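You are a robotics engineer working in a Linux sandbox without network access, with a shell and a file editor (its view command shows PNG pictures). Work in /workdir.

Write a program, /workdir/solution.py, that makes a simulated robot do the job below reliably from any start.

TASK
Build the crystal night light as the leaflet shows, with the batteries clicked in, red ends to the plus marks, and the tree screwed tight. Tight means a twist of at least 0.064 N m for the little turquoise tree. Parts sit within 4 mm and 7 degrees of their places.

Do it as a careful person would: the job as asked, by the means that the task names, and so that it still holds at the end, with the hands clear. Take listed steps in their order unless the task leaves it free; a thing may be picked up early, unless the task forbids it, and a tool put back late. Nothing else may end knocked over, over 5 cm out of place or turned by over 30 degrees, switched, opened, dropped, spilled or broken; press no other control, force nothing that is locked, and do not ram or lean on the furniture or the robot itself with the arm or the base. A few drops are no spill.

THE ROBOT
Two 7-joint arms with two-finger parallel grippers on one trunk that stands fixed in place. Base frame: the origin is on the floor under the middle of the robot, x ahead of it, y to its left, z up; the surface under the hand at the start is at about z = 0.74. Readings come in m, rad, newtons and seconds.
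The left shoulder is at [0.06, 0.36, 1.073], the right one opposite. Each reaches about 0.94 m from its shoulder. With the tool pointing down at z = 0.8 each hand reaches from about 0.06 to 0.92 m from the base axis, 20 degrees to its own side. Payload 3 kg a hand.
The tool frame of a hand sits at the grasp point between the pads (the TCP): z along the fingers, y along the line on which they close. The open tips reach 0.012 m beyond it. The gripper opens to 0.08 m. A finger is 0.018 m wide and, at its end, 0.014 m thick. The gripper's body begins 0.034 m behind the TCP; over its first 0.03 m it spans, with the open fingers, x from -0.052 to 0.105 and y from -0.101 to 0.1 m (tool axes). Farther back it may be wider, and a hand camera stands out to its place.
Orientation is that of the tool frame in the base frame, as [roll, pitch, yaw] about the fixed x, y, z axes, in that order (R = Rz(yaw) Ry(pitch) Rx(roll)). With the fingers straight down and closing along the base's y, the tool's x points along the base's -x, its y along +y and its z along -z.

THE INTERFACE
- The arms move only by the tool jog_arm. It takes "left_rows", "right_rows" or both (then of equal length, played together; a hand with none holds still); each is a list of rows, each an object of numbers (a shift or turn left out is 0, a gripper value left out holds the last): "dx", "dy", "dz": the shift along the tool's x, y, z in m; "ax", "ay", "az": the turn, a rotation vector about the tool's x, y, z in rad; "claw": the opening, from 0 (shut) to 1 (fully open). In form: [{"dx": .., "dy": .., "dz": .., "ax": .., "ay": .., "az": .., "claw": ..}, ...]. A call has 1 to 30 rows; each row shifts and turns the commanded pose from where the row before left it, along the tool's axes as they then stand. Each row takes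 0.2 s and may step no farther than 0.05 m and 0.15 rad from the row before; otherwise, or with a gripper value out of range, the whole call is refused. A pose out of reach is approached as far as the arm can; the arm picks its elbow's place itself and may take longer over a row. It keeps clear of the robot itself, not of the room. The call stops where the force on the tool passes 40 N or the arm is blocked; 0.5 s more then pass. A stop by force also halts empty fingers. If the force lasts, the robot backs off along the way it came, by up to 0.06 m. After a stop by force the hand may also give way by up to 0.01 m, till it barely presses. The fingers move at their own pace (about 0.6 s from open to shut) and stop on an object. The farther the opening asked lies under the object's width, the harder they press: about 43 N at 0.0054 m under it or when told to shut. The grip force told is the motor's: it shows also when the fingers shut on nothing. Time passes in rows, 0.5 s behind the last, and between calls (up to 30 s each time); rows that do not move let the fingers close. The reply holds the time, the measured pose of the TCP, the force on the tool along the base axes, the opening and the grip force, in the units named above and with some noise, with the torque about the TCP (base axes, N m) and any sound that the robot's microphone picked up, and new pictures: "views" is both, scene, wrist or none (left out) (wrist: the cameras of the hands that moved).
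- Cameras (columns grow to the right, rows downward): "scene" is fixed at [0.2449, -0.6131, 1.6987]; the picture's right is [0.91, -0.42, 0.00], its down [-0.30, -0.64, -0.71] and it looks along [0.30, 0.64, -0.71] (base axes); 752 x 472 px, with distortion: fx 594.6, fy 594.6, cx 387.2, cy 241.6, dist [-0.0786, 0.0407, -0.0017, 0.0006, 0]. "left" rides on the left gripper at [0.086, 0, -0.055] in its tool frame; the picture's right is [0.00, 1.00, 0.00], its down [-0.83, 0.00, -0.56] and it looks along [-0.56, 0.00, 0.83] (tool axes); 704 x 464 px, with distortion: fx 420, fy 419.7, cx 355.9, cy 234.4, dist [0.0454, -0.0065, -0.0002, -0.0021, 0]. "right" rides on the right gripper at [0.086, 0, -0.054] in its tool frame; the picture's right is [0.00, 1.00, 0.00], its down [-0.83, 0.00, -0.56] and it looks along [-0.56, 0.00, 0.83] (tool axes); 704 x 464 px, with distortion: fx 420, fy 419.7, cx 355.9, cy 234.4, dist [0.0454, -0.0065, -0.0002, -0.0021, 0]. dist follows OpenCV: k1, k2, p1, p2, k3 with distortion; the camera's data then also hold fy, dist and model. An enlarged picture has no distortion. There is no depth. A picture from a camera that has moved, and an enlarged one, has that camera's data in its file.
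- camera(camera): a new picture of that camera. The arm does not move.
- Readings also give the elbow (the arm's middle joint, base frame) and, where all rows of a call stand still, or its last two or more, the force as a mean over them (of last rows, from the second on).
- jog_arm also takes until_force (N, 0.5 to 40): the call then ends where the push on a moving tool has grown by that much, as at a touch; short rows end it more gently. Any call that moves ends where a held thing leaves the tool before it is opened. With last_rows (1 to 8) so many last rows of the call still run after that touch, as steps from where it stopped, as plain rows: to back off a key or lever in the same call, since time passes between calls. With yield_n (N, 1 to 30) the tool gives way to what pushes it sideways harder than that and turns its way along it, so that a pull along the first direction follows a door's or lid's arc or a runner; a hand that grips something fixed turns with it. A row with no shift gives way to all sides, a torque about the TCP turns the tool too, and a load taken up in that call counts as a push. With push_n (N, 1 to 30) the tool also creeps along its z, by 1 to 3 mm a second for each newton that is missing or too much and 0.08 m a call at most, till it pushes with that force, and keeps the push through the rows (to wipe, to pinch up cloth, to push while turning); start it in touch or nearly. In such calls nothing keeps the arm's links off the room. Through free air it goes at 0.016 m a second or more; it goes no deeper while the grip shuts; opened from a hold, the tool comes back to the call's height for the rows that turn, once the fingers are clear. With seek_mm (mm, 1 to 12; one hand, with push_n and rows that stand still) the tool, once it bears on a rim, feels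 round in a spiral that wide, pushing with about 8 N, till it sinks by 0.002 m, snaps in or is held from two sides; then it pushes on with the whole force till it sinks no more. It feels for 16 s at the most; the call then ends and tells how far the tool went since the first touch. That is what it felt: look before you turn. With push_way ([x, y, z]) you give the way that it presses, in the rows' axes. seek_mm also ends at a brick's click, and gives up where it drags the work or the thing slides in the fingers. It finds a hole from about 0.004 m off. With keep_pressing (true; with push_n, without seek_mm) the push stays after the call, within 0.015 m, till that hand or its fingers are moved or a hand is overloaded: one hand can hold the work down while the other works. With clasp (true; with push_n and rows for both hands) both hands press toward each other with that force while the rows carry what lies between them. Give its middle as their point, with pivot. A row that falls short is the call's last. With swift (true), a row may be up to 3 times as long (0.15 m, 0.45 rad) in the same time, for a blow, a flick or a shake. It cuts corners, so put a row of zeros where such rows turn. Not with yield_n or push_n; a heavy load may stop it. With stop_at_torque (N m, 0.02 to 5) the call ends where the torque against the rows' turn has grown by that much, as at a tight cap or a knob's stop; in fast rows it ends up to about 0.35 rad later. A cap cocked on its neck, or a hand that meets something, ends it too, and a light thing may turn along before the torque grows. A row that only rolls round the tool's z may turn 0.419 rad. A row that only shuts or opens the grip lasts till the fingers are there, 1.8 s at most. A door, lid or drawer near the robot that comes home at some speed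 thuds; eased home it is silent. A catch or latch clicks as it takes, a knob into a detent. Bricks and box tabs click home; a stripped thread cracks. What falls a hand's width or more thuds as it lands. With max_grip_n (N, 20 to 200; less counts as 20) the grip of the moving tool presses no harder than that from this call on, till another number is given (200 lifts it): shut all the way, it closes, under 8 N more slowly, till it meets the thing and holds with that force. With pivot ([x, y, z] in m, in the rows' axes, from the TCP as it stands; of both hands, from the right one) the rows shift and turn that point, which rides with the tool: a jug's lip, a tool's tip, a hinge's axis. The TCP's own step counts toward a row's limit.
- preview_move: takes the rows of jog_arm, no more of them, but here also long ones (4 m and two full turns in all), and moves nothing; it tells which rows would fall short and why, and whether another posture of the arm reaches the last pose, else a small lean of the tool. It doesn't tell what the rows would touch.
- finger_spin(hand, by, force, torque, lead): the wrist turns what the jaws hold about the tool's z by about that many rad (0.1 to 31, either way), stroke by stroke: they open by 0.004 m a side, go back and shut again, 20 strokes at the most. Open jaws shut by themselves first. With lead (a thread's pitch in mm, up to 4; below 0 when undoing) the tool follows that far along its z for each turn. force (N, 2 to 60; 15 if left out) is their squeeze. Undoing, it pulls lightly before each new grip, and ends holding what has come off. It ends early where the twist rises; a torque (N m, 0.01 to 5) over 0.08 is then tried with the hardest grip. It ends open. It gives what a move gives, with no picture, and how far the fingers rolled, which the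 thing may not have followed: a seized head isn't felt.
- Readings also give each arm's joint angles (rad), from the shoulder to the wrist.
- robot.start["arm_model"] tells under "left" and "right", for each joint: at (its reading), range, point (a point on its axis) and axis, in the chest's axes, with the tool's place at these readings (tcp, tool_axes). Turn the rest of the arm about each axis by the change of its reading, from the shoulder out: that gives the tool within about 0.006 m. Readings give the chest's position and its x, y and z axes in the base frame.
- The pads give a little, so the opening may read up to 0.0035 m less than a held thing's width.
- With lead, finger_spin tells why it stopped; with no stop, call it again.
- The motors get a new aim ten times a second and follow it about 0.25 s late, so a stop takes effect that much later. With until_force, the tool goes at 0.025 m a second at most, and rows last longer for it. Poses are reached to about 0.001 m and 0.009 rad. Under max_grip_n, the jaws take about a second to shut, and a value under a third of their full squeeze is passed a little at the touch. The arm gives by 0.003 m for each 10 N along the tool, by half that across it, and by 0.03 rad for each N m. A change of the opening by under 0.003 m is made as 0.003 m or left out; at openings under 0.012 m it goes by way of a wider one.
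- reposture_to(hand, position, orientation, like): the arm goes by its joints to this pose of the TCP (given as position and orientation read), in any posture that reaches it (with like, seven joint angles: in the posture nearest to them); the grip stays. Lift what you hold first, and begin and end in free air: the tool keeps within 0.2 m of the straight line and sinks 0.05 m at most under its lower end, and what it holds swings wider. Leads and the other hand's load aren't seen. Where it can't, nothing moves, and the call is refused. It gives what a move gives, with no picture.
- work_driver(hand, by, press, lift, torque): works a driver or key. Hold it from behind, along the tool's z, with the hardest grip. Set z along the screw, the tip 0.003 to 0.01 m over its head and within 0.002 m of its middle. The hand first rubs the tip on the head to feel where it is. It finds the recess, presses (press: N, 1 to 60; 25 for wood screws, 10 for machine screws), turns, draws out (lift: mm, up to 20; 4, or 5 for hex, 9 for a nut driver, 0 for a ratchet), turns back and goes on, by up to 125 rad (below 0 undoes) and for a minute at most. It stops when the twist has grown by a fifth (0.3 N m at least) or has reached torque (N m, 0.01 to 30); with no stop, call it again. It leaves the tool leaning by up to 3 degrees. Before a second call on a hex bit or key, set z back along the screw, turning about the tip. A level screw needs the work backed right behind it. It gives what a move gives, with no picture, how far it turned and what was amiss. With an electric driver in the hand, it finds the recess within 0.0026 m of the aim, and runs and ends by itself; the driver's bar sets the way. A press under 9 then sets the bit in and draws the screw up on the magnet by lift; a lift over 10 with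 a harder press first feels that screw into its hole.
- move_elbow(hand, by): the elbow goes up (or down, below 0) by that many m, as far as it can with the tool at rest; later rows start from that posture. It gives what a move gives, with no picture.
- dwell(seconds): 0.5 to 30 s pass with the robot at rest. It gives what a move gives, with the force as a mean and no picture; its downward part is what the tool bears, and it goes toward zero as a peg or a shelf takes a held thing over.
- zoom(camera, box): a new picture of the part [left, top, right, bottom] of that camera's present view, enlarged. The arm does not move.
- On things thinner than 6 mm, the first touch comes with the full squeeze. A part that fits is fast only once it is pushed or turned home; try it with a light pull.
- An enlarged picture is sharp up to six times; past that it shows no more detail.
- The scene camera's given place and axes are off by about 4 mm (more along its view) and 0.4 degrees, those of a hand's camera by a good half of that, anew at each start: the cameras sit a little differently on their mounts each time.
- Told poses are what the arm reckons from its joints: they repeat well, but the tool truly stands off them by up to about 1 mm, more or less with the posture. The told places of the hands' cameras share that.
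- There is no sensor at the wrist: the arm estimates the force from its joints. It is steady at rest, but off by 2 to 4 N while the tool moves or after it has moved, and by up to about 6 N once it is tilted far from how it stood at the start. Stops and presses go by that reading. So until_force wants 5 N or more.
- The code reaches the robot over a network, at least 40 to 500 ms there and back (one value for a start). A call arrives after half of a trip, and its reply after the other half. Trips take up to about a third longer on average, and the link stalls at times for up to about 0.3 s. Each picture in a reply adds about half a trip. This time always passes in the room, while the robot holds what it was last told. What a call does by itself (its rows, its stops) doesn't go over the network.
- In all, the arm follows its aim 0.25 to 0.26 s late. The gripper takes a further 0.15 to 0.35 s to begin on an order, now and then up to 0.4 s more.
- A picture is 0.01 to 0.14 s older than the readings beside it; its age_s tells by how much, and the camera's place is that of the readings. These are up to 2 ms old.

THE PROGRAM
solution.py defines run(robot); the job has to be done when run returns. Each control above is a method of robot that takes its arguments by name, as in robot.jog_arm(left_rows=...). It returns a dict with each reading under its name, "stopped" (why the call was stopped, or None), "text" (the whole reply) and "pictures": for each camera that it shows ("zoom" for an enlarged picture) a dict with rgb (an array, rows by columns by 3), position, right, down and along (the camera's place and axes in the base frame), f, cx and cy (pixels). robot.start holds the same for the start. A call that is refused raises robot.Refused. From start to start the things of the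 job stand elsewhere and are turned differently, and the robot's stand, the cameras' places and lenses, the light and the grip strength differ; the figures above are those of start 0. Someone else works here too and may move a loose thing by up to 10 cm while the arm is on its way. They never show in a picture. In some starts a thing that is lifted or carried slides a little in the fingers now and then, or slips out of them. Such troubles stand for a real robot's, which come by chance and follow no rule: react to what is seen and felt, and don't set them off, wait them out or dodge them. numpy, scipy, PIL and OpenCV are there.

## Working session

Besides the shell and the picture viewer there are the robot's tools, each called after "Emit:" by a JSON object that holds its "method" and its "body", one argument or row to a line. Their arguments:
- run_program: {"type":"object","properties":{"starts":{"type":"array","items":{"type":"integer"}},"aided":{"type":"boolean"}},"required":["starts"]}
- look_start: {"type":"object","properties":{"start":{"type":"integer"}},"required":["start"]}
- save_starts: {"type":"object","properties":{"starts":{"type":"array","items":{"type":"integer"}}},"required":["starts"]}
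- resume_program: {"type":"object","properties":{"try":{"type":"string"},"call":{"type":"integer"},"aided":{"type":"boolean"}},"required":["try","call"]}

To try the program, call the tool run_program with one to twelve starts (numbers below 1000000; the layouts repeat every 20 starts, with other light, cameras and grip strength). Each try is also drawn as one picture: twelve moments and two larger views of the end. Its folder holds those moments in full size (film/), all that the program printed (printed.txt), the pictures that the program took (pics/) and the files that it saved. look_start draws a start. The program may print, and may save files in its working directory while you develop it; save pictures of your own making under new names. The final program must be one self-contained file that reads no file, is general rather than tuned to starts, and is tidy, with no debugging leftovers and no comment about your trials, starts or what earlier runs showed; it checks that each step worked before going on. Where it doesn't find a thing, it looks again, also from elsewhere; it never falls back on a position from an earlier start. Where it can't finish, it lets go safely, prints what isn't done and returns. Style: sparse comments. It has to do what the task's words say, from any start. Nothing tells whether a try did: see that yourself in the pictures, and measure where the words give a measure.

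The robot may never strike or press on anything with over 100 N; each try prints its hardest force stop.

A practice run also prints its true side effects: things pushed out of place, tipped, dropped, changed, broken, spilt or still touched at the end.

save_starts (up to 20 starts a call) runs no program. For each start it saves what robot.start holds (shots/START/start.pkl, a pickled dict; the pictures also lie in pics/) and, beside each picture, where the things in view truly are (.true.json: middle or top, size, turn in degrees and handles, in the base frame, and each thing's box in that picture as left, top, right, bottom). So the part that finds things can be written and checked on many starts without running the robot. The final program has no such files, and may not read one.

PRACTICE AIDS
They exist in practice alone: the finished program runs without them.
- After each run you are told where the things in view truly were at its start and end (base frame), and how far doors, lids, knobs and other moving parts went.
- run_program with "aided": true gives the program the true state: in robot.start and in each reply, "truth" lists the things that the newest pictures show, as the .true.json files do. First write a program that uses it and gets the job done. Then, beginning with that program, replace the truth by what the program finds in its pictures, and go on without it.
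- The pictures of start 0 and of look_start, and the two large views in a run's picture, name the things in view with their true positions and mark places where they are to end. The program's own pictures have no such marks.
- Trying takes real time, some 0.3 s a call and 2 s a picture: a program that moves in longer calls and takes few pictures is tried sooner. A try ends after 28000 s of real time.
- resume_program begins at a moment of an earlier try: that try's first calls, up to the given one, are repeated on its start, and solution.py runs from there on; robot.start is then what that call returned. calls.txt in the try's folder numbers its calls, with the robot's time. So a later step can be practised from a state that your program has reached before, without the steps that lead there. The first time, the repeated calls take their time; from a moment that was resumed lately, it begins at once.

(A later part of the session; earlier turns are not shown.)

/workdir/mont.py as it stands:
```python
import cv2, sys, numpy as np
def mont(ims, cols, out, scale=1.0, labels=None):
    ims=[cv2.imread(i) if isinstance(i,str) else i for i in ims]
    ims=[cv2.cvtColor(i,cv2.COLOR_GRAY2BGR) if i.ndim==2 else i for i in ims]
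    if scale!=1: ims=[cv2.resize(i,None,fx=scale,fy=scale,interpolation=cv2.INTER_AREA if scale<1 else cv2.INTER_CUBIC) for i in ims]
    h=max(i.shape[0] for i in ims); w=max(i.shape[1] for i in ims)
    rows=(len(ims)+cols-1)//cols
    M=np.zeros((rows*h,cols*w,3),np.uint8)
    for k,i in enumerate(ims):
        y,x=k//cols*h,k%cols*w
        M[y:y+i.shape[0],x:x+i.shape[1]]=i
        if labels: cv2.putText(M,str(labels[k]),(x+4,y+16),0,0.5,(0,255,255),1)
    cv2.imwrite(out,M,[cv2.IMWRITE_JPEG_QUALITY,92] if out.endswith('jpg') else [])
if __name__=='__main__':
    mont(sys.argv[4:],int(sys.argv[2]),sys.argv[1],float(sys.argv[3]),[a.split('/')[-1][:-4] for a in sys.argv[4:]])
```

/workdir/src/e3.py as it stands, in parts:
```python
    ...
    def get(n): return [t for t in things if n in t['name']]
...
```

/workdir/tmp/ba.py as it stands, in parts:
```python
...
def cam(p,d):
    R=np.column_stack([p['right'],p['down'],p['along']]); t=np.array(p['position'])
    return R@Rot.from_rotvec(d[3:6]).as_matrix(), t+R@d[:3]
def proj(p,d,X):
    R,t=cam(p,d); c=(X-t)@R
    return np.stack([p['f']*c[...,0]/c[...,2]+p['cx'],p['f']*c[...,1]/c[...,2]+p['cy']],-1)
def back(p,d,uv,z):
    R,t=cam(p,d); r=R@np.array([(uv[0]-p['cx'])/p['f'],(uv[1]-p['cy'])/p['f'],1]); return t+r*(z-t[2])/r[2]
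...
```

Emit:
{"method": "run_program", "body": {
  "starts": [12],
  "aided": true
}}

```text
start 12: the program ran to its end; ended at 104 s after 77 calls; force stops 0; side effects: none; picture: runs/005_start12/film.png
truly, at the start (base frame, m): weighted lamp base middle [0.503, 0.209, 0.764], turned -14.0 degrees; green lamp board middle [0.434, 0.375, 0.746], turned 174.0 degrees; lamp cover middle [0.565, 0.373, 0.775], turned -97.0 degrees; rose quartz crystal middle [0.486, -0.075, 0.759], turned -115.0 degrees; rose quartz crystal middle [0.704, 0.175, 0.759], turned 77.0 degrees; rose quartz crystal middle [0.499, 0.082, 0.759], turned -88.0 degrees; rose quartz crystal middle [0.481, -0.132, 0.759], turned 62.0 degrees; clear case middle [0.768, 0.422, 0.822], turned 44.0 degrees; blue battery middle [0.613, -0.09, 0.747], turned -153.0 degrees; blue battery middle [0.684, -0.091, 0.747], turned 7.0 degrees; blue battery middle [0.65, 0.258, 0.747], turned 143.0 degrees; little turquoise tree middle [0.669, 0.088, 0.761], turned -125.0 degrees; green sign middle [0.681, -0.265, 0.779], turned -90.0 degrees; stand shelf middle [0.612, -0.265, 0.758], turned -90.0 degrees; shelf rest middle [0.561, -0.265, 0.754], turned -90.0 degrees; stand shelf middle [0.534, -0.265, 0.758], turned -90.0 degrees
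truly, at the end (base frame, m): weighted lamp base middle [0.503, 0.209, 0.764], turned -14.0 degrees; green lamp board middle [0.434, 0.375, 0.746], turned 174.0 degrees; lamp cover middle [0.565, 0.373, 0.775], turned -97.0 degrees; rose quartz crystal middle [0.486, -0.075, 0.759], turned -115.0 degrees; rose quartz crystal middle [0.704, 0.175, 0.759], turned 77.0 degrees; rose quartz crystal middle [0.499, 0.082, 0.759], turned -88.0 degrees; rose quartz crystal middle [0.481, -0.132, 0.759], turned 62.0 degrees; clear case middle [0.768, 0.422, 0.822], turned 44.0 degrees; blue battery middle [0.613, -0.09, 0.747], turned -153.0 degrees; blue battery middle [0.684, -0.091, 0.747], turned 7.0 degrees; blue battery middle [0.65, 0.258, 0.747], turned 143.0 degrees; little turquoise tree middle [0.669, 0.088, 0.761], turned -125.0 degrees; crystal block middle [0.606, 0.0, 0.748], turned -90.0 degrees; battery rest middle [0.476, 0.025, 0.748], turned -90.0 degrees; leaflet middle [0.87, 0.104, 0.873], turned -94.0 degrees; stand shelf middle [0.612, -0.265, 0.758], turned -90.0 degrees
.0 rad; no clear posture reaches the last pose from here; it does with the tool turned by [-0.262, 0.0, 0.0] rad about the base axes)', 'truth': [{'name': 'weighted lamp base', 'centre': [0.503, 0.209, 0.764], 'size': [0.132, 0.132, 0.048], 'yaw': -14.0, 'tilt': 0, 'foot_top_z': [0.74, 0.788]}, {'name': 'green lamp board', 'centre': [0.434, 0.375, 0.746], 'size': [0.09, 0.08, 0.012], 'yaw': 174.0, 'tilt': 0, 'foot_top_z': [0.74, 0.752]}, {'name': 'lamp cover', 'centre': [0.565, 0.373, 0.775], 'size': [0.108, 0.108, 0.071], 'yaw': -97.0, 'tilt': 0, 'foot_top_z': [0.74, 0.811]}, {'name': 'rose quartz crystal', 'centre': [0.486, -0.075, 0.759], 'size': [0.014, 0.016, 0.038], 'yaw': -115.0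, 'tilt': 0, 'foot_top_z': [0.74, 0.778]}, {'name': 'rose quartz crystal', 'centre': [0.704, 0.175, 0.759], 'size': [0.014, 0.016, 0.038], 'yaw': 77.0, 'tilt': 0, 'foot_top_z': [0.74, 0.778]}, {'name': 'rose quartz crystal', 'centre': [0.499, 0.082, 0.759], 'size': [0.014, 0.016, 0.038], 'yaw': -88.0, 'tilt': 0, 'foot_top_z': [0.74, 0.778]}, {'name': 'rose quartz crystal', 'centre': [0.481, -0.132, 0.759], 'size': [0.014, 0.016, 0.038], 'yaw': 62.0, 'tilt': 0, 'foot_top_z': [0.74, 0.778]}, {'name': 'clear case', 'centre': [0.768, 0.422, 0.822], 'size': [0.116, 0.116, 0.164], 'yaw': 44.0, 'tilt': 0, 'foot_top_z': [0.74, 0.904]}, {'name': 'blue battery', 'centre': [0.613, -0.09, 0.747], 'size': [0.05, 0.014, 0.014], 'yaw': -153.0, 'tilt': 97, 'foot_top_z': [0.739, 0.755]}, {'name': 'blue battery', 'centre': [0.684, -0.091, 0.747], 'size': [0.05, 0.014, 0.014], 'yaw': 7.0, 'tilt': 0, 'foot_top_z': [0.74, 0.754]}, {'name': 'blue battery', 'centre': [0.65, 0.258, 0.747], 'size': [0.05, 0.014, 0.014], 'yaw': 143.0, 'tilt': 0, 'foot_top_z': [0.74, 0.754]}, {'name': 'little turquoise tree', 'centre': [0.669, 0.088, 0.761], 'size': [0.052, 0.052, 0.069], 'yaw': -125.0, 'tilt': 76, 'foot_top_z': [0.718, 0.804]}, {'name': 'crystal block', 'centre': [0.606, 0.0, 0.748], 'size': [0.084, 0.084, 0.017], 'yaw': -90.0, 'tilt': 0, 'foot_top_z': [0.74, 0.757]}, {'name': 'battery rest', 'centre': [0.476, 0.025, 0.748], 'size': [0.04, 0.11, 0.016], 'yaw': -90.0, 'tilt': 0, 'foot_top_z': [0.74, 0.756]}, {'name': 'leaflet', 'centre': [0.87, 0.104, 0.873], 'size': [0.42, 0.193, 0.265], 'yaw': -94.0, 'tilt': 0, 'foot_top_z': [0.74, 1.005]}, {'name': 'stand shelf', 'centre': [0.612, -0.265, 0.758], 'size': [0.194, 0.052, 0.009], 'yaw': -90.0, 'tilt': 0, 'foot_top_z': [0.754, 0.763]}], 'pictures':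 {}}
```

```bash
cd /workdir; cut -c1-330 runs/005_start12/printed.txt | grep -v '^left go\|^right go' | sed 's/| time_s.*//' | cut -c1-260 | tail -22; python3 -c "
import pickle,mont
P=pickle.load(open('runs/005_start12/pics.pkl','rb'))
k=['hand0','hand1','hand2','handz','fing','case0']
mont.mont([P[i]['rgb'][...,::-1] for i in k if i in P],2,'tmp/a.jpg',1,k)
"
```

```text
repo [0.4877 0.209  0.8577] err mm [-0.2 -0.1  0.3] [0.0006 0.002  0.0004] [ 0.661  0.143 -0.307  2.557  0.101  0.452  0.267] [0.1721, 0.3041, 1.375] 27.4 None 
repo [0.543  0.209  0.8401] err mm [-0.2 -0.5 -0. ] [-0.0013 -0.0039 -0.0007] [0.236 0.543 0.019 1.901 0.14  1.279 0.175] [0.287, 0.3041, 1.3009] 30.6 None 
repo [0.5427 0.209  1.03  ] err mm [-0.   0.   0.5] [ 0.003  -0.0019 -0.0024] [-0.051  0.288  0.33   1.778  0.068  1.662  0.279] [0.226, 0.342, 1.3542] 33.1 None 
repo [0.503  0.2161 1.0329] err mm [ 0.   0.  -0.5] [ 0.0016 -0.0015 -0.0025] [ 0.012 -0.105  0.429  2.279 -0.37   1.169 -0.955] [0.101, 0.3249, 1.395] 36.8 None 
repo [0.503  0.1846 0.8557] err mm [0.1 0.1 0.4] [-0.0014 -0.0004  0.    ] [ 0.527  0.267 -0.054  2.323 -0.501  0.817 -0.703] [0.203, 0.2822, 1.3557] 39.5 None 
repo [0.5181 0.2117 0.8577] err mm [0.2 0.2 0.4] [-0.0009  0.0019  0.0015] [-0.08   0.213  0.374  2.459 -0.162  0.492 -2.538] [0.204, 0.341, 1.3659] 44.0 None 
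repo [0.6179 0.2293 1.0064] err mm [ 0.1 -0.5  0.4] [ 0.0016  0.0003 -0.0005] [ 0.166  0.143  0.068  2.059 -0.014  0.939 -2.726] [0.1839, 0.3341, 1.3739] 46.8 None 
repo [0.4939 0.184  0.8742] err mm [ 0.3 -0.1  0.1] [ 0.0007 -0.0041  0.0019] [ 0.597  0.126 -0.204  2.51   0.049  0.506  1.574] [0.1691, 0.3069, 1.376] 54.6 None 
repo [0.5352 0.3809 0.9603] err mm [ 0.  -0.4 -0.2] [ 0.0016 -0.0019 -0.002 ] [-0.983 -0.159  0.922  2.813 -0.201 -0.202  0.354] [0.1139, 0.323, 1.3931] 61.7 None 
repo [0.6064 0.3467 1.0334] err mm [-0.1 -0.1 -0.1] [ 0.0005 -0.0001 -0.0036] [ 0.229 -0.063 -0.182  2.321 -0.227  0.648  0.642] [0.1231, 0.361, 1.393] 65.7 None 
repo [0.6709 0.4049 1.0823] err mm [-0.5  0.3  0.1] [-0.0038  0.001   0.0043] [-0.154  0.232  0.084  1.723 -0.009  1.264  0.11 ] [0.212, 0.376, 1.362] 68.8 None 
refused [0.70884566 0.088      0.9370692 ] it found no way there; nothing moved
repo [0.5604 0.164  0.8835] err mm [-0.3  0.4  0.1] [-0.001   0.0011  0.0026] [ 0.309  0.243  0.183  2.445  0.963  0.017 -1.091] [0.2031, 0.2989, 1.3601] 72.6 None 
repo [0.65   0.1956 0.9047] err mm [-0.1 -0.1  0.1] [-0.0013  0.0062 -0.0021] [ 0.126  0.375  0.112  2.051  0.363  0.646 -1.454] [0.2501, 0.3271, 1.337] 75.4 None 
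repo [ 0.593  -0.0206  0.8835] err mm [ 0.1 -0.2 -0.5] [ 0.0039 -0.001  -0.0026] [ 0.949  0.602 -0.267  1.752 -0.389  0.894  1.939] [0.2197, 0.1739, 1.288] 82.0 None 
repo [0.5389 0.082  0.9151] err mm [0.1 0.2 0.2] [-0.003  -0.0019 -0.0016] [0.091 0.559 0.408 1.721 0.061 1.431 0.473] [0.2879, 0.306, 1.301] 86.0 None 
repo [0.3871 0.0413 0.8675] err mm [-0.1 -0.4 -0.2] [-0.0021  0.0016 -0.0042] [ 1.614  0.159 -0.789  2.576 -0.929  0.421  2.039] [0.114, 0.2499, 1.3761] 90.5 None 
repo [0.6898 0.258  0.9231] err mm [-0.  -0.1  0.3] [-0.003  -0.0039  0.0016] [0.072 0.862 0.101 1.108 0.016 1.759 0.159] [0.352, 0.331, 1.216] 95.0 None 
repo [0.5867 0.2049 0.9075] err mm [-0.7 -0.3 -0.3] [ 0.0007 -0.0017  0.0004] [-0.014  0.234  0.312  2.258 -0.271  0.62   1.203] [0.2101, 0.3371, 1.3621] 98.9 None 
repo [0.6  0.12 0.9 ] err mm [ 0.5  0.4 -0.1] [-0.0004  0.     -0.0016] [ 0.178  0.367  0.244  2.063 -0.131  0.728  0.503] [0.2419, 0.307, 1.339] 101.9 None 
left hand would fall short: row 1 (row 1: joint 4 at its end (1 is at the shoulder); short by 0.127 m and 0.0 rad; no clear posture reaches the last pose from here; it does with the tool turned by [0.0, 0.524, 0.0] rad about the base axes)
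{'stopped': None, 'text': 'left hand would fall short: row 1 (row 1: joint 4 at its end (1 is at the shoulder); short by 0.086 m and 0.0 rad; no clear posture reaches the last pose from here; it does with the tool turned by [-0.262, 0.0, 0.0] rad about the bas
```

View /workdir/tmp/a.jpg

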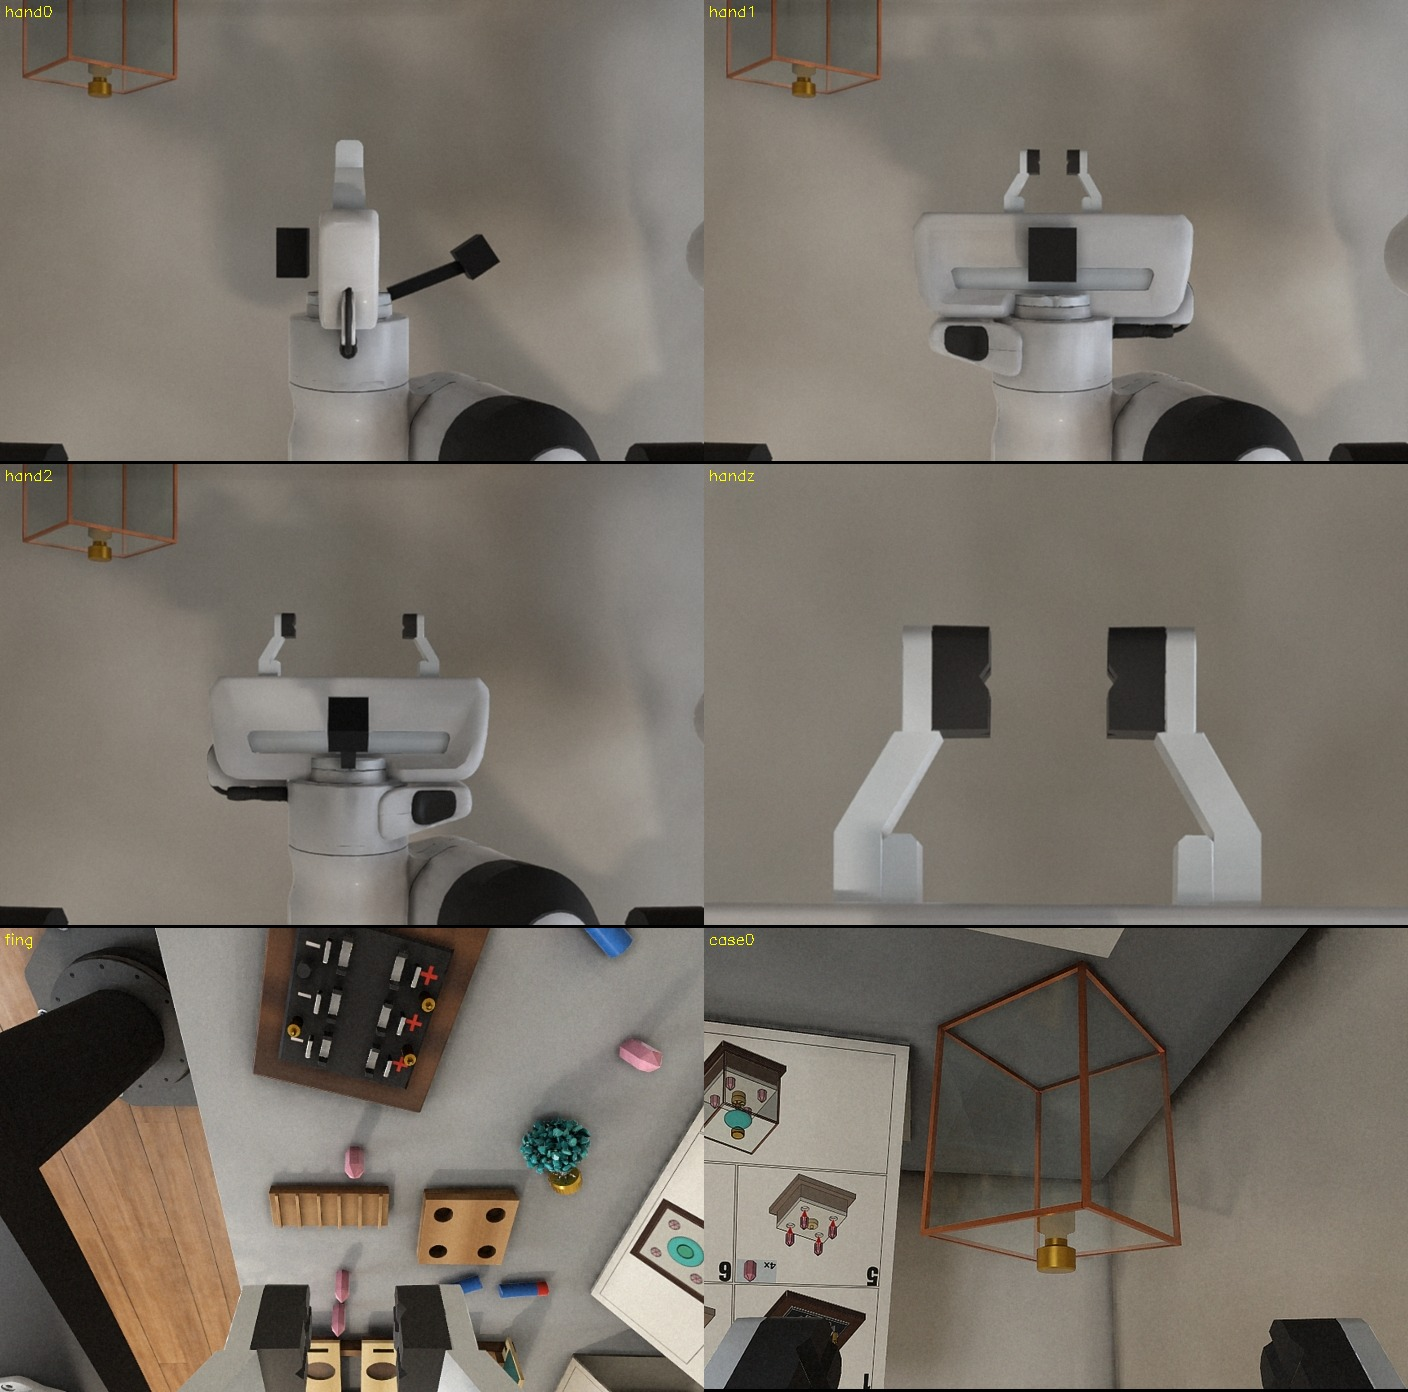

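```bash
cd /workdir; cat > tmp/ba2.py <<'E'
import sys; sys.path.insert(0,'tmp')
from ba import *
P2=pickle.load(open('runs/005_start12/pics.pkl','rb'))
V=[P['base%d'%i] for i in range(11)]+[P2['base%d'%i] for i in range(11,20) if 'base%d'%i in P2]
for p in V: p['cx']-=.5;p['cy']-=.5
d=np.load('tmp/d12.npy')
X0=[back(V[0],d,u,0.7615) for u in [(217,334),(321,360),(425,387),(281,75),(384,101),(488,128)]]
obs=[]
for i,p in enumerate(V):
    im=p['rgb'].astype(float)
    for kind,m in enumerate([(im[...,0]-im[...,1]>70)&(im[...,1]<1.5*im[...,2]+10),(im.min(2)>170)]):
        n,l,st,c=cv2.connectedComponentsWithStats(m.astype(np.uint8))
        for j in range(3*kind,3*kind+3):
            u=proj(p,d,X0[j]); k=np.argmin(np.linalg.norm(c-u,axis=1))
            R,t=cam(p,d); v=X0[j]-t; D=v@R[:,2]
            area=st[k,4]*(D/p['f'])**2/abs(v[2]/D)*1e6
            if np.linalg.norm(c[k]-u)<35 and ((47<area<55) if kind==0 else (15.5<area<19)): obs.append((i,j,c[k]))
for usef in (0,1):
  for sel in (range(20),range(11,20)):
    ob=[o for o in obs if o[0] in sel]
    def res(x):
        X=x[7:].reshape(-1,3)
        return np.concatenate([proj({**V[i],'f':V[i]['f']*(1+usef*x[6])},x[:6],X[j])-u for i,j,u in ob]+[x[6:7]])
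    r=least_squares(res,np.r_[d,0,np.ravel(X0)],loss='soft_l1',x_scale=1e-3)
    X=r.x[7:].reshape(-1,3)
    print(r.x[:7]*1000,r.cost, X.mean(0)*1000, np.linalg.norm(X[0]-X[2])*1000,np.linalg.norm(X[0]-X[3])*1000)
    e=r.fun[:-1].reshape(-1,2)
    print([ (i,np.mean([e[k] for k,o in enumerate(ob) if o[0]==i],0).round(1).tolist()) for i in sorted({o[0] for o in ob})])
    if usef==0 and 0 in sel: np.save('tmp/d12b.npy',r.x[:6]); print(X*1000)
E
python3 tmp/ba2.py;  python3 -c "
import pickle,mont
P=pickle.load(open('runs/005_start12/pics.pkl','rb'))
k=['tree1','tree2','tree3','crystal1','battery0','case2']
mont.mont([P[i]['rgb'][...,::-1] for i in k if i in P],2,'tmp/a.jpg',1,k)
"
```

```text
[ 0.73  0.3   2.97  1.1  -0.75  3.92  0.  ] 10.957206434454887 [504.09 210.49 761.65] 60.220919498338155 74.91548723723228
[(0, [0.3, 0.0]), (1, [0.1, 0.1]), (2, [-0.3, 0.3]), (3, [0.2, -0.3]), (4, [0.3, -0.4]), (5, [1.1, 0.2]), (6, [-0.3, -0.5]), (7, [-0.6, 0.1]), (8, [-0.3, 0.1]), (9, [-0.4, 0.1]), (10, [0.3, -0.3]), (11, [-0.1, 0.0]), (12, [-0.4, -0.4]), (13, [-0.1, 0.8]), (14, [-0.1, 0.3]), (15, [0.2, -0.1]), (16, [-0.1, -0.2]), (17, [0.6, 0.8]), (18, [-0.8, 0.2]), (19, [-0.1, -0.2])]
[[533.01 172.49 761.66]
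 [540.43 201.6  761.53]
 [547.93 230.83 761.64]
 [460.25 190.3  761.61]
 [467.74 219.34 761.71]
 [475.19 248.4  761.76]]
[ 0.69  0.41  2.92  1.23 -0.83  9.67  0.  ] 2.7086948273538543 [504.08 210.45 761.84] 60.307607422739466 74.88089237920174
[(11, [0.1, 0.5]), (12, [-0.2, -0.1]), (13, [-0.0, 0.3]), (14, [0.0, 0.0]), (15, [0.2, -0.1]), (16, [-0.2, -0.3]), (17, [0.9, 0.5]), (18, [-0.4, 0.0]), (19, [0.1, -0.2])]
[  0.73   0.32   2.78   1.18  -0.72   4.6  -19.65] 10.452249082427954 [504.09 210.5  761.69] 61.44095403831831 76.4427503592322
[(0, [0.3, 0.1]), (1, [0.1, 0.1]), (2, [-0.3, 0.3]), (3, [0.3, -0.3]), (4, [0.3, -0.4]), (5, [1.1, 0.3]), (6, [-0.2, -0.3]), (7, [-0.5, 0.1]), (8, [-0.2, -0.0]), (9, [-0.4, -0.0]), (10, [0.2, -0.3]), (11, [-0.1, 0.0]), (12, [-0.3, -0.5]), (13, [-0.1, 0.8]), (14, [-0.1, 0.3]), (15, [0.2, -0.0]), (16, [-0.1, -0.2]), (17, [0.6, 0.7]), (18, [-0.7, 0.2]), (19, [-0.1, -0.1])]
[  0.69   0.44   2.63   1.3   -0.76  11.17 -23.15] 2.4622756046953533 [504.09 210.46 761.92] 61.77829673822351 76.69735567730564
[(11, [0.0, 0.6]), (12, [-0.2, -0.2]), (13, [-0.1, 0.3]), (14, [0.1, -0.0]), (15, [0.2, -0.1]), (16, [-0.1, -0.2]), (17, [0.9, 0.4]), (18, [-0.4, 0.1]), (19, [0.0, -0.1])]
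```

View /workdir/tmp/a.jpg

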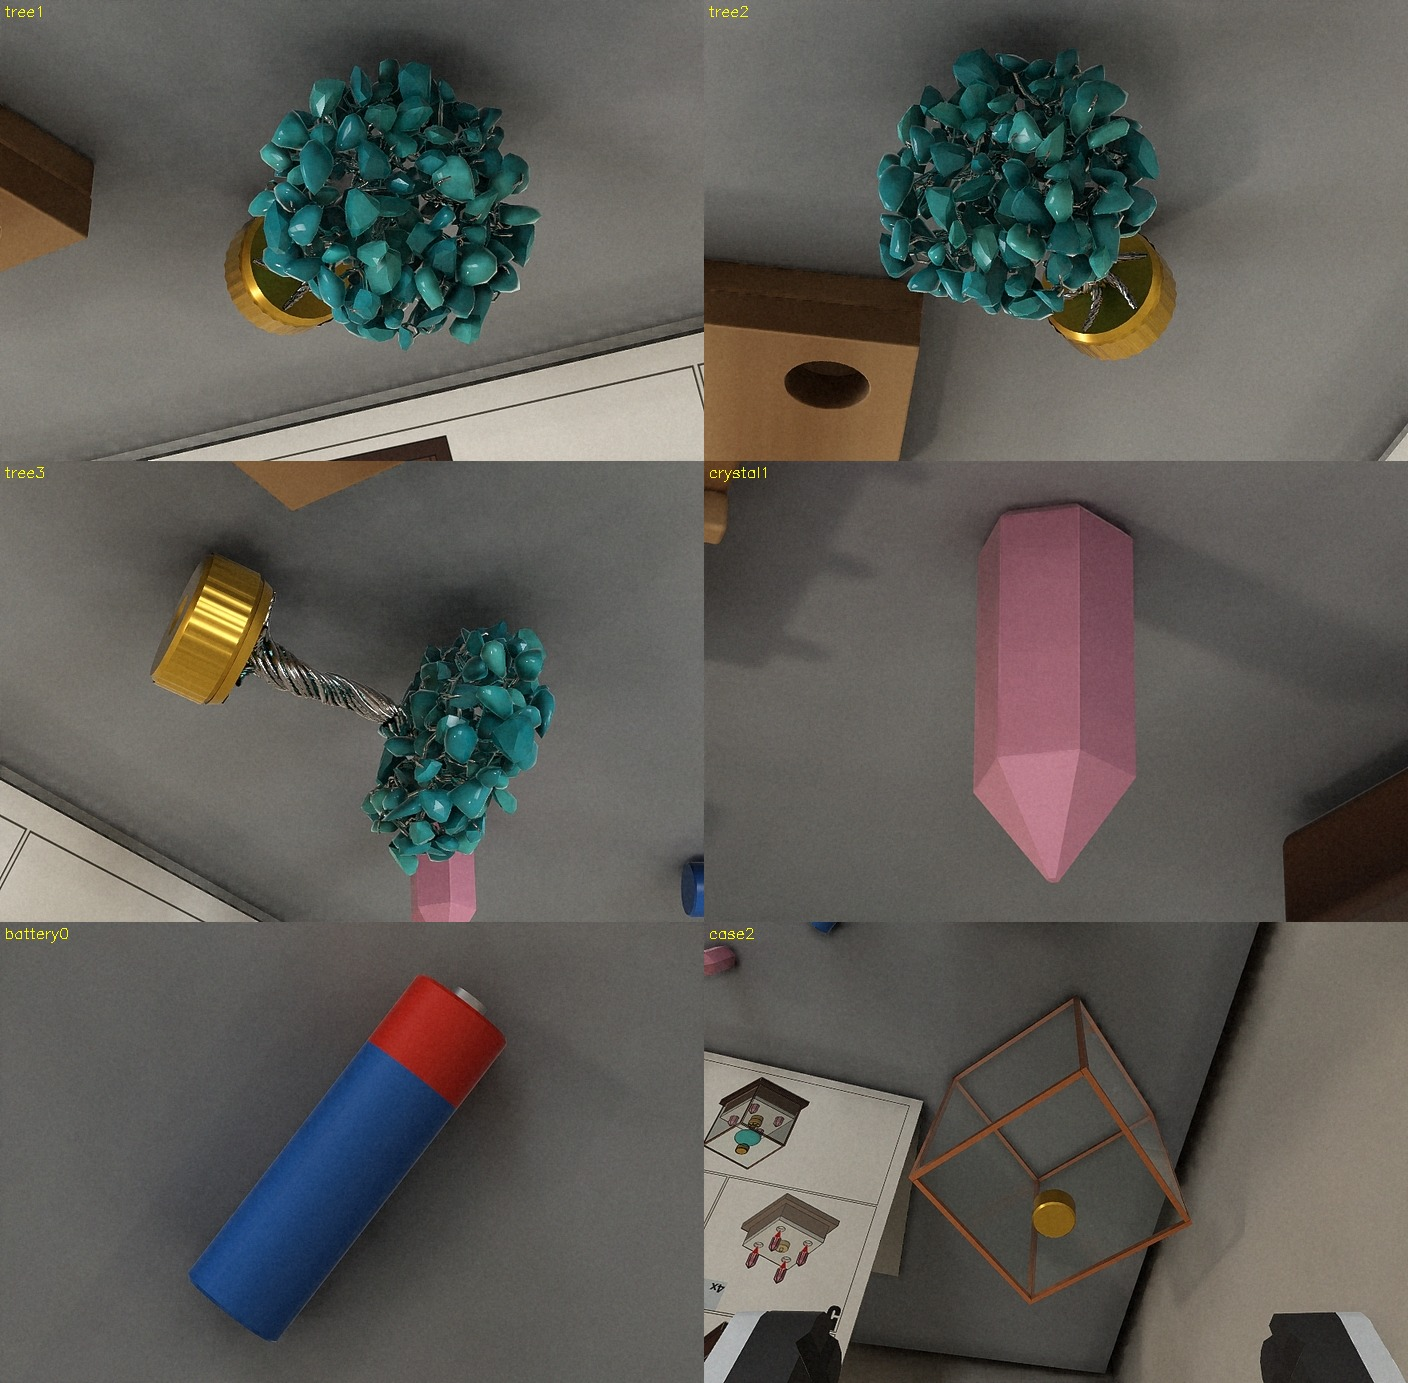

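```bash
cd /workdir
cat > src/a_geom.py <<'E'
"""Builds the crystal night light with the left arm and its hand camera."""
from collections import namedtuple
from itertools import product

import cv2
import numpy as np
from scipy.ndimage import gaussian_filter1d
from scipy.optimize import least_squares
from scipy.spatial.transform import Rotation

MM = 0.001
DEG = np.pi / 180
X, Y, Z = np.eye(3)


class Trouble(Exception):
    """A step did not work."""


# ---------------------------------------------------------------- geometry

def pose(position=(0, 0, 0), axes=None):
    T = np.eye(4)
    T[:3, 3] = position
    if axes is not None:
        T[:3, :3] = axes
    return T


def shift(x=0.0, y=0.0, z=0.0):
    return pose((x, y, z))


def turn(axis, angle):
    return pose(axes=Rotation.from_rotvec(np.asarray(axis) * angle).as_matrix())


def nudge(step):
    return pose(step[:3], Rotation.from_rotvec(step[3:]).as_matrix())


def step_of(T):
    return np.r_[T[:3, 3], Rotation.from_matrix(T[:3, :3]).as_rotvec()]


def inv(T):
    return pose(-T[:3, :3].T @ T[:3, 3], T[:3, :3].T)


def carry(T, points):
    return np.asarray(points) @ T[:3, :3].T + T[:3, 3]


def unit(v):
    return v / np.linalg.norm(v, axis=-1, keepdims=True)


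def flat(position, yaw=0.0):
    return pose(position) @ turn(Z, yaw)


def yaw_of(T):
    return np.arctan2(T[1, 0] - T[0, 1], T[0, 0] + T[1, 1])


def lean_of(T):
    return np.arccos(np.clip(T[2, 2], -1, 1))


def along(position, axis):
    """A pose whose z is the axis and whose y is level."""
    z = unit(np.asarray(axis, float))
    y = unit(np.cross(Z, z)) if abs(z[2]) < 0.9999 else Y
    return pose(position, np.column_stack([np.cross(y, z), y, z]))


def apart(A, B):
    return np.linalg.norm(A[:3, 3] - B[:3, 3])


def ring(radius, z, x=0.0, y=0.0, n=32):
    a = np.arange(n) * 2 * np.pi / n
    return np.column_stack([x + radius * np.cos(a), y + radius * np.sin(a), np.full(n, z)]) * MM


def rod(radius, z0, z1, x=0.0, y=0.0, n=32):
    return np.vstack([ring(radius, z0, x, y, n), ring(radius, z1, x, y, n)])


def cuboid(xs, ys, zs):
    return np.array(list(product(xs, ys, zs)), float) * MM


def slab(half_x, half_y, z0, z1, x=0.0, y=0.0):
    return cuboid((x - half_x, x + half_x), (y - half_y, y + half_y), (z0, z1))

E
cat > src/b_vision.py <<'E'

# ---------------------------------------------------------------- pictures

# Colour mixes that rise where a picture passes into a shape of that colour.
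TONES = {
    'light': (0.33, 0.34, 0.33), 'dark': (-0.33, -0.34, -0.33), 'white': (0, 0, 1),
    'blue': (-1, 0, 1), 'red': (1, -0.7, -0.3), 'green': (-0.8, 1, -0.2),
    'pink': (0.8, -1.6, 0.8), 'teal': (-1, 0.7, 0.3), 'brass': (0.4, 0.6, -1),
    'wood': (1, 0, -1), 'cool': (-1, 0, 1), 'copper': (1, -0.8, -0.2), 'gold': (1, 0, 0),
}

# A convex shape (or, with loop, an outline in order). Solid ones hide what lies behind them.
Shape = namedtuple('Shape', 'points tone solid loop', defaults=(False, False))
Edges = namedtuple('Edges', 'points normals targets found shapes')


class View:
    """A picture, free of distortion and colour cast, with its camera's place."""

    def __init__(self, picture, mount, gains):
        axes = np.column_stack([picture['right'], picture['down'], picture['along']])
        self.told = pose(picture['position'], Rotation.from_matrix(axes).as_matrix())
        self.T = self.told @ mount
        self.f = picture['f']
        self.centre = np.array([picture['cx'], picture['cy']]) - 0.5
        rgb = np.asarray(picture['rgb'], np.float32)
        if picture.get('dist') is not None:
            K = np.array([[self.f, 0, self.centre[0]], [0, self.f, self.centre[1]], [0, 0, 1]])
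            lens = K.copy()
            lens[1, 1] = picture.get('fy', self.f)
            maps = cv2.initUndistortRectifyMap(lens, np.asarray(picture['dist'], float), None, K,
                                               rgb.shape[1::-1], cv2.CV_32FC1)
            rgb = cv2.remap(rgb, *maps, cv2.INTER_CUBIC, borderMode=cv2.BORDER_REPLICATE)
        self.rgb = cv2.GaussianBlur(rgb, (0, 0), 0.8) * np.float32(gains)
        self.hidden = np.zeros(rgb.shape[:2], np.uint8)
        self.tones = {}

    def tone(self, name):
        if name not in self.tones:
            self.tones[name] = self.rgb @ np.float32(TONES[name])
        return self.tones[name]

    def depth(self, points):
        return (points - self.T[:3, 3]) @ self.T[:3, 2]

    def project(self, points):
        c = (points - self.T[:3, 3]) @ self.T[:3, :3]
        return self.f * c[..., :2] / np.maximum(c[..., 2:], 0.01) + self.centre

    def rays(self, pixels):
        d = (np.asarray(pixels, float) - self.centre) / self.f
        return np.concatenate([d, np.ones_like(d[..., :1])], -1) @ self.T[:3, :3].T

    def on_plane(self, pixels, z):
        rays = self.rays(pixels)
        return self.T[:3, 3] + rays * (z - self.T[2, 3]) / np.minimum(rays[..., 2:], -0.02)

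    def paint(self, mask, points, grow=3):
        if self.depth(points).max() > 0.02:
            hull = cv2.convexHull(np.int32(np.clip(self.project(points), -9000, 9000)))
            cv2.fillConvexPoly(mask, hull, 1)
            cv2.polylines(mask, [hull], True, 1, 2 * grow + 1)

    def hide(self, points, grow=3):
        self.paint(self.hidden, points, grow)

    def sees(self, pixels, mask=None, border=4):
        mask = self.hidden if mask is None else mask
        h, w = mask.shape
        u, v = np.int32(np.clip(pixels, -1, 9000)).T
        inside = (u >= border) & (u < w - border) & (v >= border) & (v < h - border)
        return inside & (mask[np.clip(v, 0, h - 1), np.clip(u, 0, w - 1)] == 0)


def outline(view, shape, T, spacing):
    """Points along a shape's outline in a view: in the part's frame, as pixels, and their normals."""
    world = carry(T, shape.points)
    pixels = view.project(world)
    order = np.arange(len(pixels)) if shape.loop else \
        cv2.convexHull(np.float32(pixels), returnPoints=False).ravel()
    a, b = order, np.roll(order, -1)
    sides = pixels[b] - pixels[a]
    lengths = np.linalg.norm(sides, axis=1) + 1e-9
    ends = np.cumsum(lengths)
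    n = int(np.clip(ends[-1] / spacing, 12, 240))
    s = (np.arange(n) + 0.5) * ends[-1] / n
    k = np.searchsorted(ends, s)
    t = (1 - (ends[k] - s) / lengths[k])[:, None]
    sense = np.sign(np.sum(pixels[a, 0] * sides[:, 1] - pixels[a, 1] * sides[:, 0])) or 1
    normals = sense * sides[k, ::-1] * (1, -1) / lengths[k, None]
    points = shape.points[a[k]] * (1 - t) + shape.points[b[k]] * t
    return points, view.project(carry(T, points)), normals


def find_edges(view, model, T, reach, spacing=5):
    """Looks, across the model's visible outline, for the colour steps that belong there."""
    distance = max(np.linalg.norm(T[:3, 3] - view.T[:3, 3]), 0.05)
    span = int(np.clip(reach * view.f / distance, 2, 60))
    offsets = np.arange(-span - 4, span + 5, dtype=np.float32)
    favour = 1 - 0.5 * (offsets[4:-4] / span) ** 2
    ranks = [(not s.solid, np.linalg.norm(carry(T, s.points.mean(0)) - view.T[:3, 3])) for s in model]
    mask = view.hidden.copy()
    found = []
    for i in sorted(range(len(model)), key=ranks.__getitem__):
        shape = model[i]
        if shape.tone and view.depth(carry(T, shape.points)).min() > 0.02:
            points, pixels, normals = outline(view, shape, T, spacing)
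            seen = view.sees(pixels, mask)
            points, pixels, normals = points[seen], pixels[seen], normals[seen]
            if len(points):
                lines = np.float32(pixels[:, None] + offsets[None, :, None] * normals[:, None])
                profile = cv2.remap(view.tone(shape.tone), lines[..., 0], lines[..., 1],
                                    cv2.INTER_LINEAR, borderMode=cv2.BORDER_REPLICATE)
                fall = -gaussian_filter1d(profile, 1.0, order=1)
                rows = np.arange(len(points))
                k = np.argmax(fall[:, 4:-4] * favour, 1) + 4
                before, peak, after = fall[rows, k - 1], fall[rows, k], fall[rows, k + 1]
                fine = np.clip(0.5 * (after - before) / np.maximum(2 * peak - before - after, 1e-6), -1, 1)
                strong = (peak > max(2.0, 0.2 * np.percentile(peak, 75))) & (np.abs(fine) < 1)
                targets = np.sum(pixels * normals, 1) + offsets[k] + fine
                found.append((points, normals, targets, strong, np.full(len(points), i)))
        if shape.solid:
            view.paint(mask, carry(T, shape.points), 2)
    if not found:
        return Edges(np.zeros((0, 3)), np.zeros((0, 2)), np.zeros(0), np.zeros(0, bool), np.zeros(0, int))
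    return Edges(*map(np.concatenate, zip(*found)))


def misfit(view, edges, T):
    """How far each found edge lies from the model's, in m across the view."""
    world = carry(T, edges.points)
    pixels = np.sum(view.project(world) * edges.normals, 1) - edges.targets
    return pixels * view.depth(world) / view.f


def agreement(views, model, T, tolerance):
    """The share of the visible outline that is found where it should be, and that outline's size."""
    good = []
    for view in views:
        edges = find_edges(view, model, T, 2 * tolerance)
        good.append(edges.found & (np.abs(misfit(view, edges, T)) < tolerance))
    good = np.concatenate(good)
    return good.sum() / (len(good) + 8), len(good)


def fit(views, model, T, play, reaches=(4 * MM, 2 * MM, MM, 0.6 * MM)):
    """Moves the model onto its edges. play: how far it is likely to be off, along and about its axes."""
    play = np.asarray(play, float)
    free = np.flatnonzero(play)
    amount = np.zeros(len(free))

    def placed(a):
        step = np.zeros(6)
        step[free] = a * play[free]
        return T @ nudge(step)

    for reach in reaches:
        sets = [(view, find_edges(view, model, placed(amount), reach)) for view in views]

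        def errors(a):
            here = placed(a)
            return np.concatenate([misfit(view, edges, here)[edges.found] for view, edges in sets])

        e = errors(amount)
        if len(e) < 6:
            break
        J = np.column_stack([(errors(amount + d) - e) / 1e-3 for d in np.eye(len(free)) * 1e-3])
        change = np.zeros(len(free))
        for scale in reach * np.array([1, 0.6, 0.4, 0.3, 0.25, 0.25, 0.25]):
            weights = (1 + ((e + J @ change) / scale) ** 2) ** -2 / (4 * scale) ** 2
            change = -np.linalg.solve((J.T * weights) @ J + np.eye(len(free)), (J.T * weights) @ e + amount)
        amount = amount + change
    return placed(amount)

E
cat > dev.py <<'E'
import pickle, json, glob, os, sys, numpy as np, cv2
from mont import mont
np.set_printoptions(precision=2, suppress=True, linewidth=160)
def load(*names):
    g = {}
    for n in names or sorted(glob.glob('/workdir/src/[a-z]_*.py')):
        exec(compile(open(n).read(), n, 'exec'), g)
    return g
def overlay(g, view, model, T, reach=0.001, im=None, up=1):
    if im is None:
        im = cv2.resize(np.clip(view.rgb, 0, 255).astype(np.uint8)[..., ::-1], None, fx=up, fy=up, interpolation=cv2.INTER_CUBIC).copy()
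    e = g['find_edges'](view, model, T, reach)
    px = (view.project(g['carry'](T, e.points)) + .5) * up - .5
    m = np.abs(g['misfit'](view, e, T))
    for p, f, r in zip(px, e.found, m):
        cv2.circle(im, tuple(np.int32(p * 8)), 8, (0, 255, 0) if f and r < reach / 2 else (0, 0, 255), -1, cv2.LINE_AA, 3)
    return im
E
cat > tmp/geo0.py <<'E'
import sys; sys.path.insert(0,'/workdir')
from dev import *
g=load('src/a_geom.py','src/b_vision.py'); globals().update({k:v for k,v in g.items() if not k.startswith('__')})
P1=pickle.load(open('runs/004_start12/pics.pkl','rb'));P2=pickle.load(open('runs/005_start12/pics.pkl','rb'))
M=nudge(np.load('tmp/d12b.npy'))
V={k:View(p,M,(1,1,1)) for k,p in {**P1,**P2}.items()}
def tri(obs,T=np.eye(4)):
    r=least_squares(lambda x:np.concatenate([V[k].project(x)-u for k,u in obs]),[.5,.2,.77])
    return carry(inv(T),r.x)*1000, round(np.abs(r.fun).max(),1)
B=flat((0.50409,0.21049,0.7406),np.arctan2(172.49-190.3,533.01-460.25))
if __name__=='__main__':
    print(yaw_of(B)/DEG)
    print('pin tip',tri([('base0',(320,63)),('base2',(1023-704,239)),('base3',(468,668-461))],B))
    print('pin shoulder',tri([('base0',(321,67)),('base2',(1024-704,216)),('base3',(466,649-461))],B))
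    print('pin shoulder',tri([('base0',(246,358)),('base2',(968-704,338)),('base3',(192,743-461))],B))
    print('pin shoulder',tri([('base0',(381,393)),('base2',(1083-704,347)),('base3',(260,819-461))],B))
    print('post',tri([('base0',(454,104)),('base2',(1170-704,231)),('base3',(513,735-461))],B))
    print('contact top',tri([('base0',(376,127)),('base2',(1087-704,224)),('base3',(447,688-461))],B))
    print('contact top',tri([('base0',(326,330)),('base2',(1035-704,306)),('base9',(1076-704,1094-922))],B))
    print('saddle',tri([('base0',(366,171)),('base9',(1046-704,1205-922))],B))
    print('plate corner',tri([('base0',(229,23)),('base2',(903-704,87)),('base3',(449,482-461))],B))
    print('plate top corner',tri([('base0',(233,31)),('base2',(909-704,103)),('base3',(447,497-461))],B))
    print('plinth top corner',tri([('base0',(629,64)),('base2',(1392-704,113)),('base3',(636,749-461))],B))
    for u in [(222,135),(228,122),(234,149),(298,141),(293,165),(286,152),(238,140),(246,94),(290,107)]: print(u,carry(inv(B),V['base0'].on_plane(u,0.772))*1000)
    z=[V['base2'].rgb[200:300,180:400],V['base9'].rgb[130:330,180:380],V['base6'].rgb[120:330,160:330],V['base0'].rgb[40:200,200:420]]
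    mont([cv2.resize(a.astype(np.uint8)[...,::-1],None,fx=3,fy=3,interpolation=cv2.INTER_CUBIC) for a in z],2,'tmp/a.jpg')
E
python3 tmp/geo0.py
```

```text
-13.754265544215958
pin tip (array([-39.17, -17.93,  46.84]), np.float64(1.3))
pin shoulder (array([-39.28, -17.95,  40.71]), np.float64(0.4))
pin shoulder (array([ 38.51, -18.92,  40.69]), np.float64(0.9))
pin shoulder (array([39.05, 17.31, 40.54]), np.float64(1.0))
post (array([-38.48,  17.8 ,  39.48]), np.float64(0.9))
contact top (array([-28.09,  -0.36,  34.05]), np.float64(2.7))
contact top (array([27.29, -0.92, 33.49]), np.float64(1.8))
saddle (array([-17.07,  -0.31,  22.45]), np.float64(0.0))
plate corner (array([-49.21, -48.13,  16.98]), np.float64(0.8))
plate top corner (array([-47.27, -46.22,  19.54]), np.float64(1.7))
plinth top corner (array([-64.9 ,  65.45,  16.11]), np.float64(2.0))
(222, 135) [-16.7  -40.32  31.4 ]
(228, 122) [-20.49 -39.57  31.4 ]
(234, 149) [-13.8  -36.28  31.4 ]
(298, 141) [-19.97 -20.04  31.4 ]
(293, 165) [-13.37 -19.81  31.4 ]
(286, 152) [-16.33 -22.48  31.4 ]
(238, 140) [-16.41 -35.81  31.4 ]
(246, 94) [-28.97 -36.65  31.4 ]
(290, 107) [-28.37 -24.3   31.4 ]
```

```bash
cd /workdir; cat > tmp/pf.py <<'E'
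from geo0 import *
def sdist(view,shape,T,px):
    p=view.project(carry(T,shape.points))
    o=np.arange(len(p)) if shape.loop else cv2.convexHull(np.float32(p),returnPoints=False).ravel()
    a=p[o];b=np.roll(a,-1,0);d=b-a;L=(d**2).sum(1)+1e-9
    t=np.clip(((px[:,None]-a)*d).sum(2)/L,0,1); v=px[:,None]-(a+t[...,None]*d); n=np.linalg.norm(v,axis=2);k=n.argmin(1);r=np.arange(len(px))
    sense=np.sign((a[:,0]*d[:,1]-a[:,1]*d[:,0]).sum())
    return sense*(v[r,k,0]*d[k,1]-v[r,k,1]*d[k,0])/np.sqrt(L[k])
def pfit(views,build,par,T,free=(0,1,2,5),reaches=(2,1.2,.8,.6),fixed=(),pervw=0.0003,out=None,show=4):
    names=[k for k in par if k not in fixed]; x=np.r_[np.zeros(len(free)),[par[k] for k in names],np.zeros(2*len(views))]
    nf=len(free);nn=len(names)
    def unpack(x):
        s=np.zeros(6);s[list(free)]=x[:nf]*np.where(np.array(free)<3,1e-3,1e-2)
        T2=T@nudge(s)
        return build(**{**par,**dict(zip(names,x[nf:nf+nn]))}),[pose(v.T[:3,:2]@x[nf+nn+2*i:nf+nn+2*i+2]*pervw)@T2 for i,v in enumerate(views)],T2
    for reach in reaches:
        m,Ts,T2=unpack(x);obs=[]
        for i,v in enumerate(views):
            e=find_edges(v,m,Ts[i],reach*MM,7);w=carry(Ts[i],e.points);px=v.project(w);px=px+e.normals*(e.targets-(px*e.normals).sum(1))[:,None]
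            for s in set(e.shapes):
                k=e.found&(e.shapes==s)
                if k.any(): obs.append((i,s,px[k],v.depth(w[k])/v.f*1000))
        def res(x):
            m,Ts,_=unpack(x)
            return np.concatenate([sdist(views[i],m[s],Ts[i],px)*k for i,s,px,k in obs]+[x[nf+nn:]*.3])
        r=least_squares(res,x,loss='cauchy',f_scale=reach/5,diff_step=None,max_nfev=8);x=r.x
    m,Ts,T2=unpack(x)
    print({k:round(float(v),2) for k,v in zip(names,x[nf:])},'\npose',T2[:3,3]*1000,yaw_of(T2)/DEG,lean_of(T2)/DEG,'med',np.median(np.abs(r.fun)))
    if out: mont([overlay(g,v,m,t) for v,t in list(zip(views,Ts))[:show]],2,out)
    return T2
E
cat > tmp/geo1.py <<'E'
from pf import *
def cross(x,y,z,a,b):
    q=np.array([(a,b),(b,b),(b,a)]);o=np.vstack([q@np.linalg.matrix_power(np.array([[0,1],[-1,0]]),k) for k in range(4)])
    return np.c_[o+(x,y),np.full(12,z)]*MM
def base(ph,pz,kh,kz,kh2,top,mx,mx2,pitch,pa,pb,ma,mb,px,py,pr,pz2,cx,cw,ct,cz):
    m=[Shape(slab(ph,ph,0,pz),'wood'),Shape(np.vstack([slab(kh,kh,pz,kz),slab(kh2,kh2,top,top)]),'cool')]
    for y in (-pitch,0,pitch):
        m+=[Shape(cross(mx,y,top,pa,pb),'red',loop=True),Shape(slab(ma,mb,top,top,-mx2,y),'light')]
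        for s in (-1,1):
            m+=[Shape(slab(ct,cw,top,cz,s*cx,y),None,True),Shape(slab(ct,cw,cz,cz+.01,s*cx,y),'light',True)]
    for x,y in ((px,py),(px,-py),(-px,-py)):
        m+=[Shape(rod(pr,top,pz2,x,y),'brass',True),Shape(rod(2,pz2,47,x,y),None,True)]
    m+=[Shape(rod(4,top,41,-px,py),None,True)]
    return m
vs=[V['base%d'%i] for i in (0,2,8,12,1,3,5,9,13,16,17,19)]
T=pfit(vs,base,dict(ph=66,pz=16,kh=49.3,kz=18.5,kh2=47.3,top=21,mx=37.5,mx2=37.5,pitch=30,pa=5.5,pb=1.3,ma=4,mb=1.1,px=39,py=18,pr=4,pz2=41,cx=27.7,cw=6,ct=1.2,cz=34.5),B,out='tmp/a.jpg',fixed=('top',))
E
time python3 tmp/geo1.py
```

```text
{'ph': 65.32, 'pz': 16.03, 'kh': 48.18, 'kz': 18.83, 'kh2': 45.42, 'mx': 37.42, 'mx2': 37.16, 'pitch': 29.94, 'pa': 5.5, 'pb': 1.25, 'ma': 4.25, 'mb': 1.0, 'px': 38.89, 'py': 18.01, 'pr': 3.91, 'pz2': 40.69, 'cx': 27.64, 'cw': 5.89, 'ct': 1.45, 'cz': 33.97} 
pose [504.01 210.11 741.2 ] -14.33498369830143 0.0 med 0.07474650601869001
real	0m10.234s
user	0m11.553s
sys	0m0.352s
```

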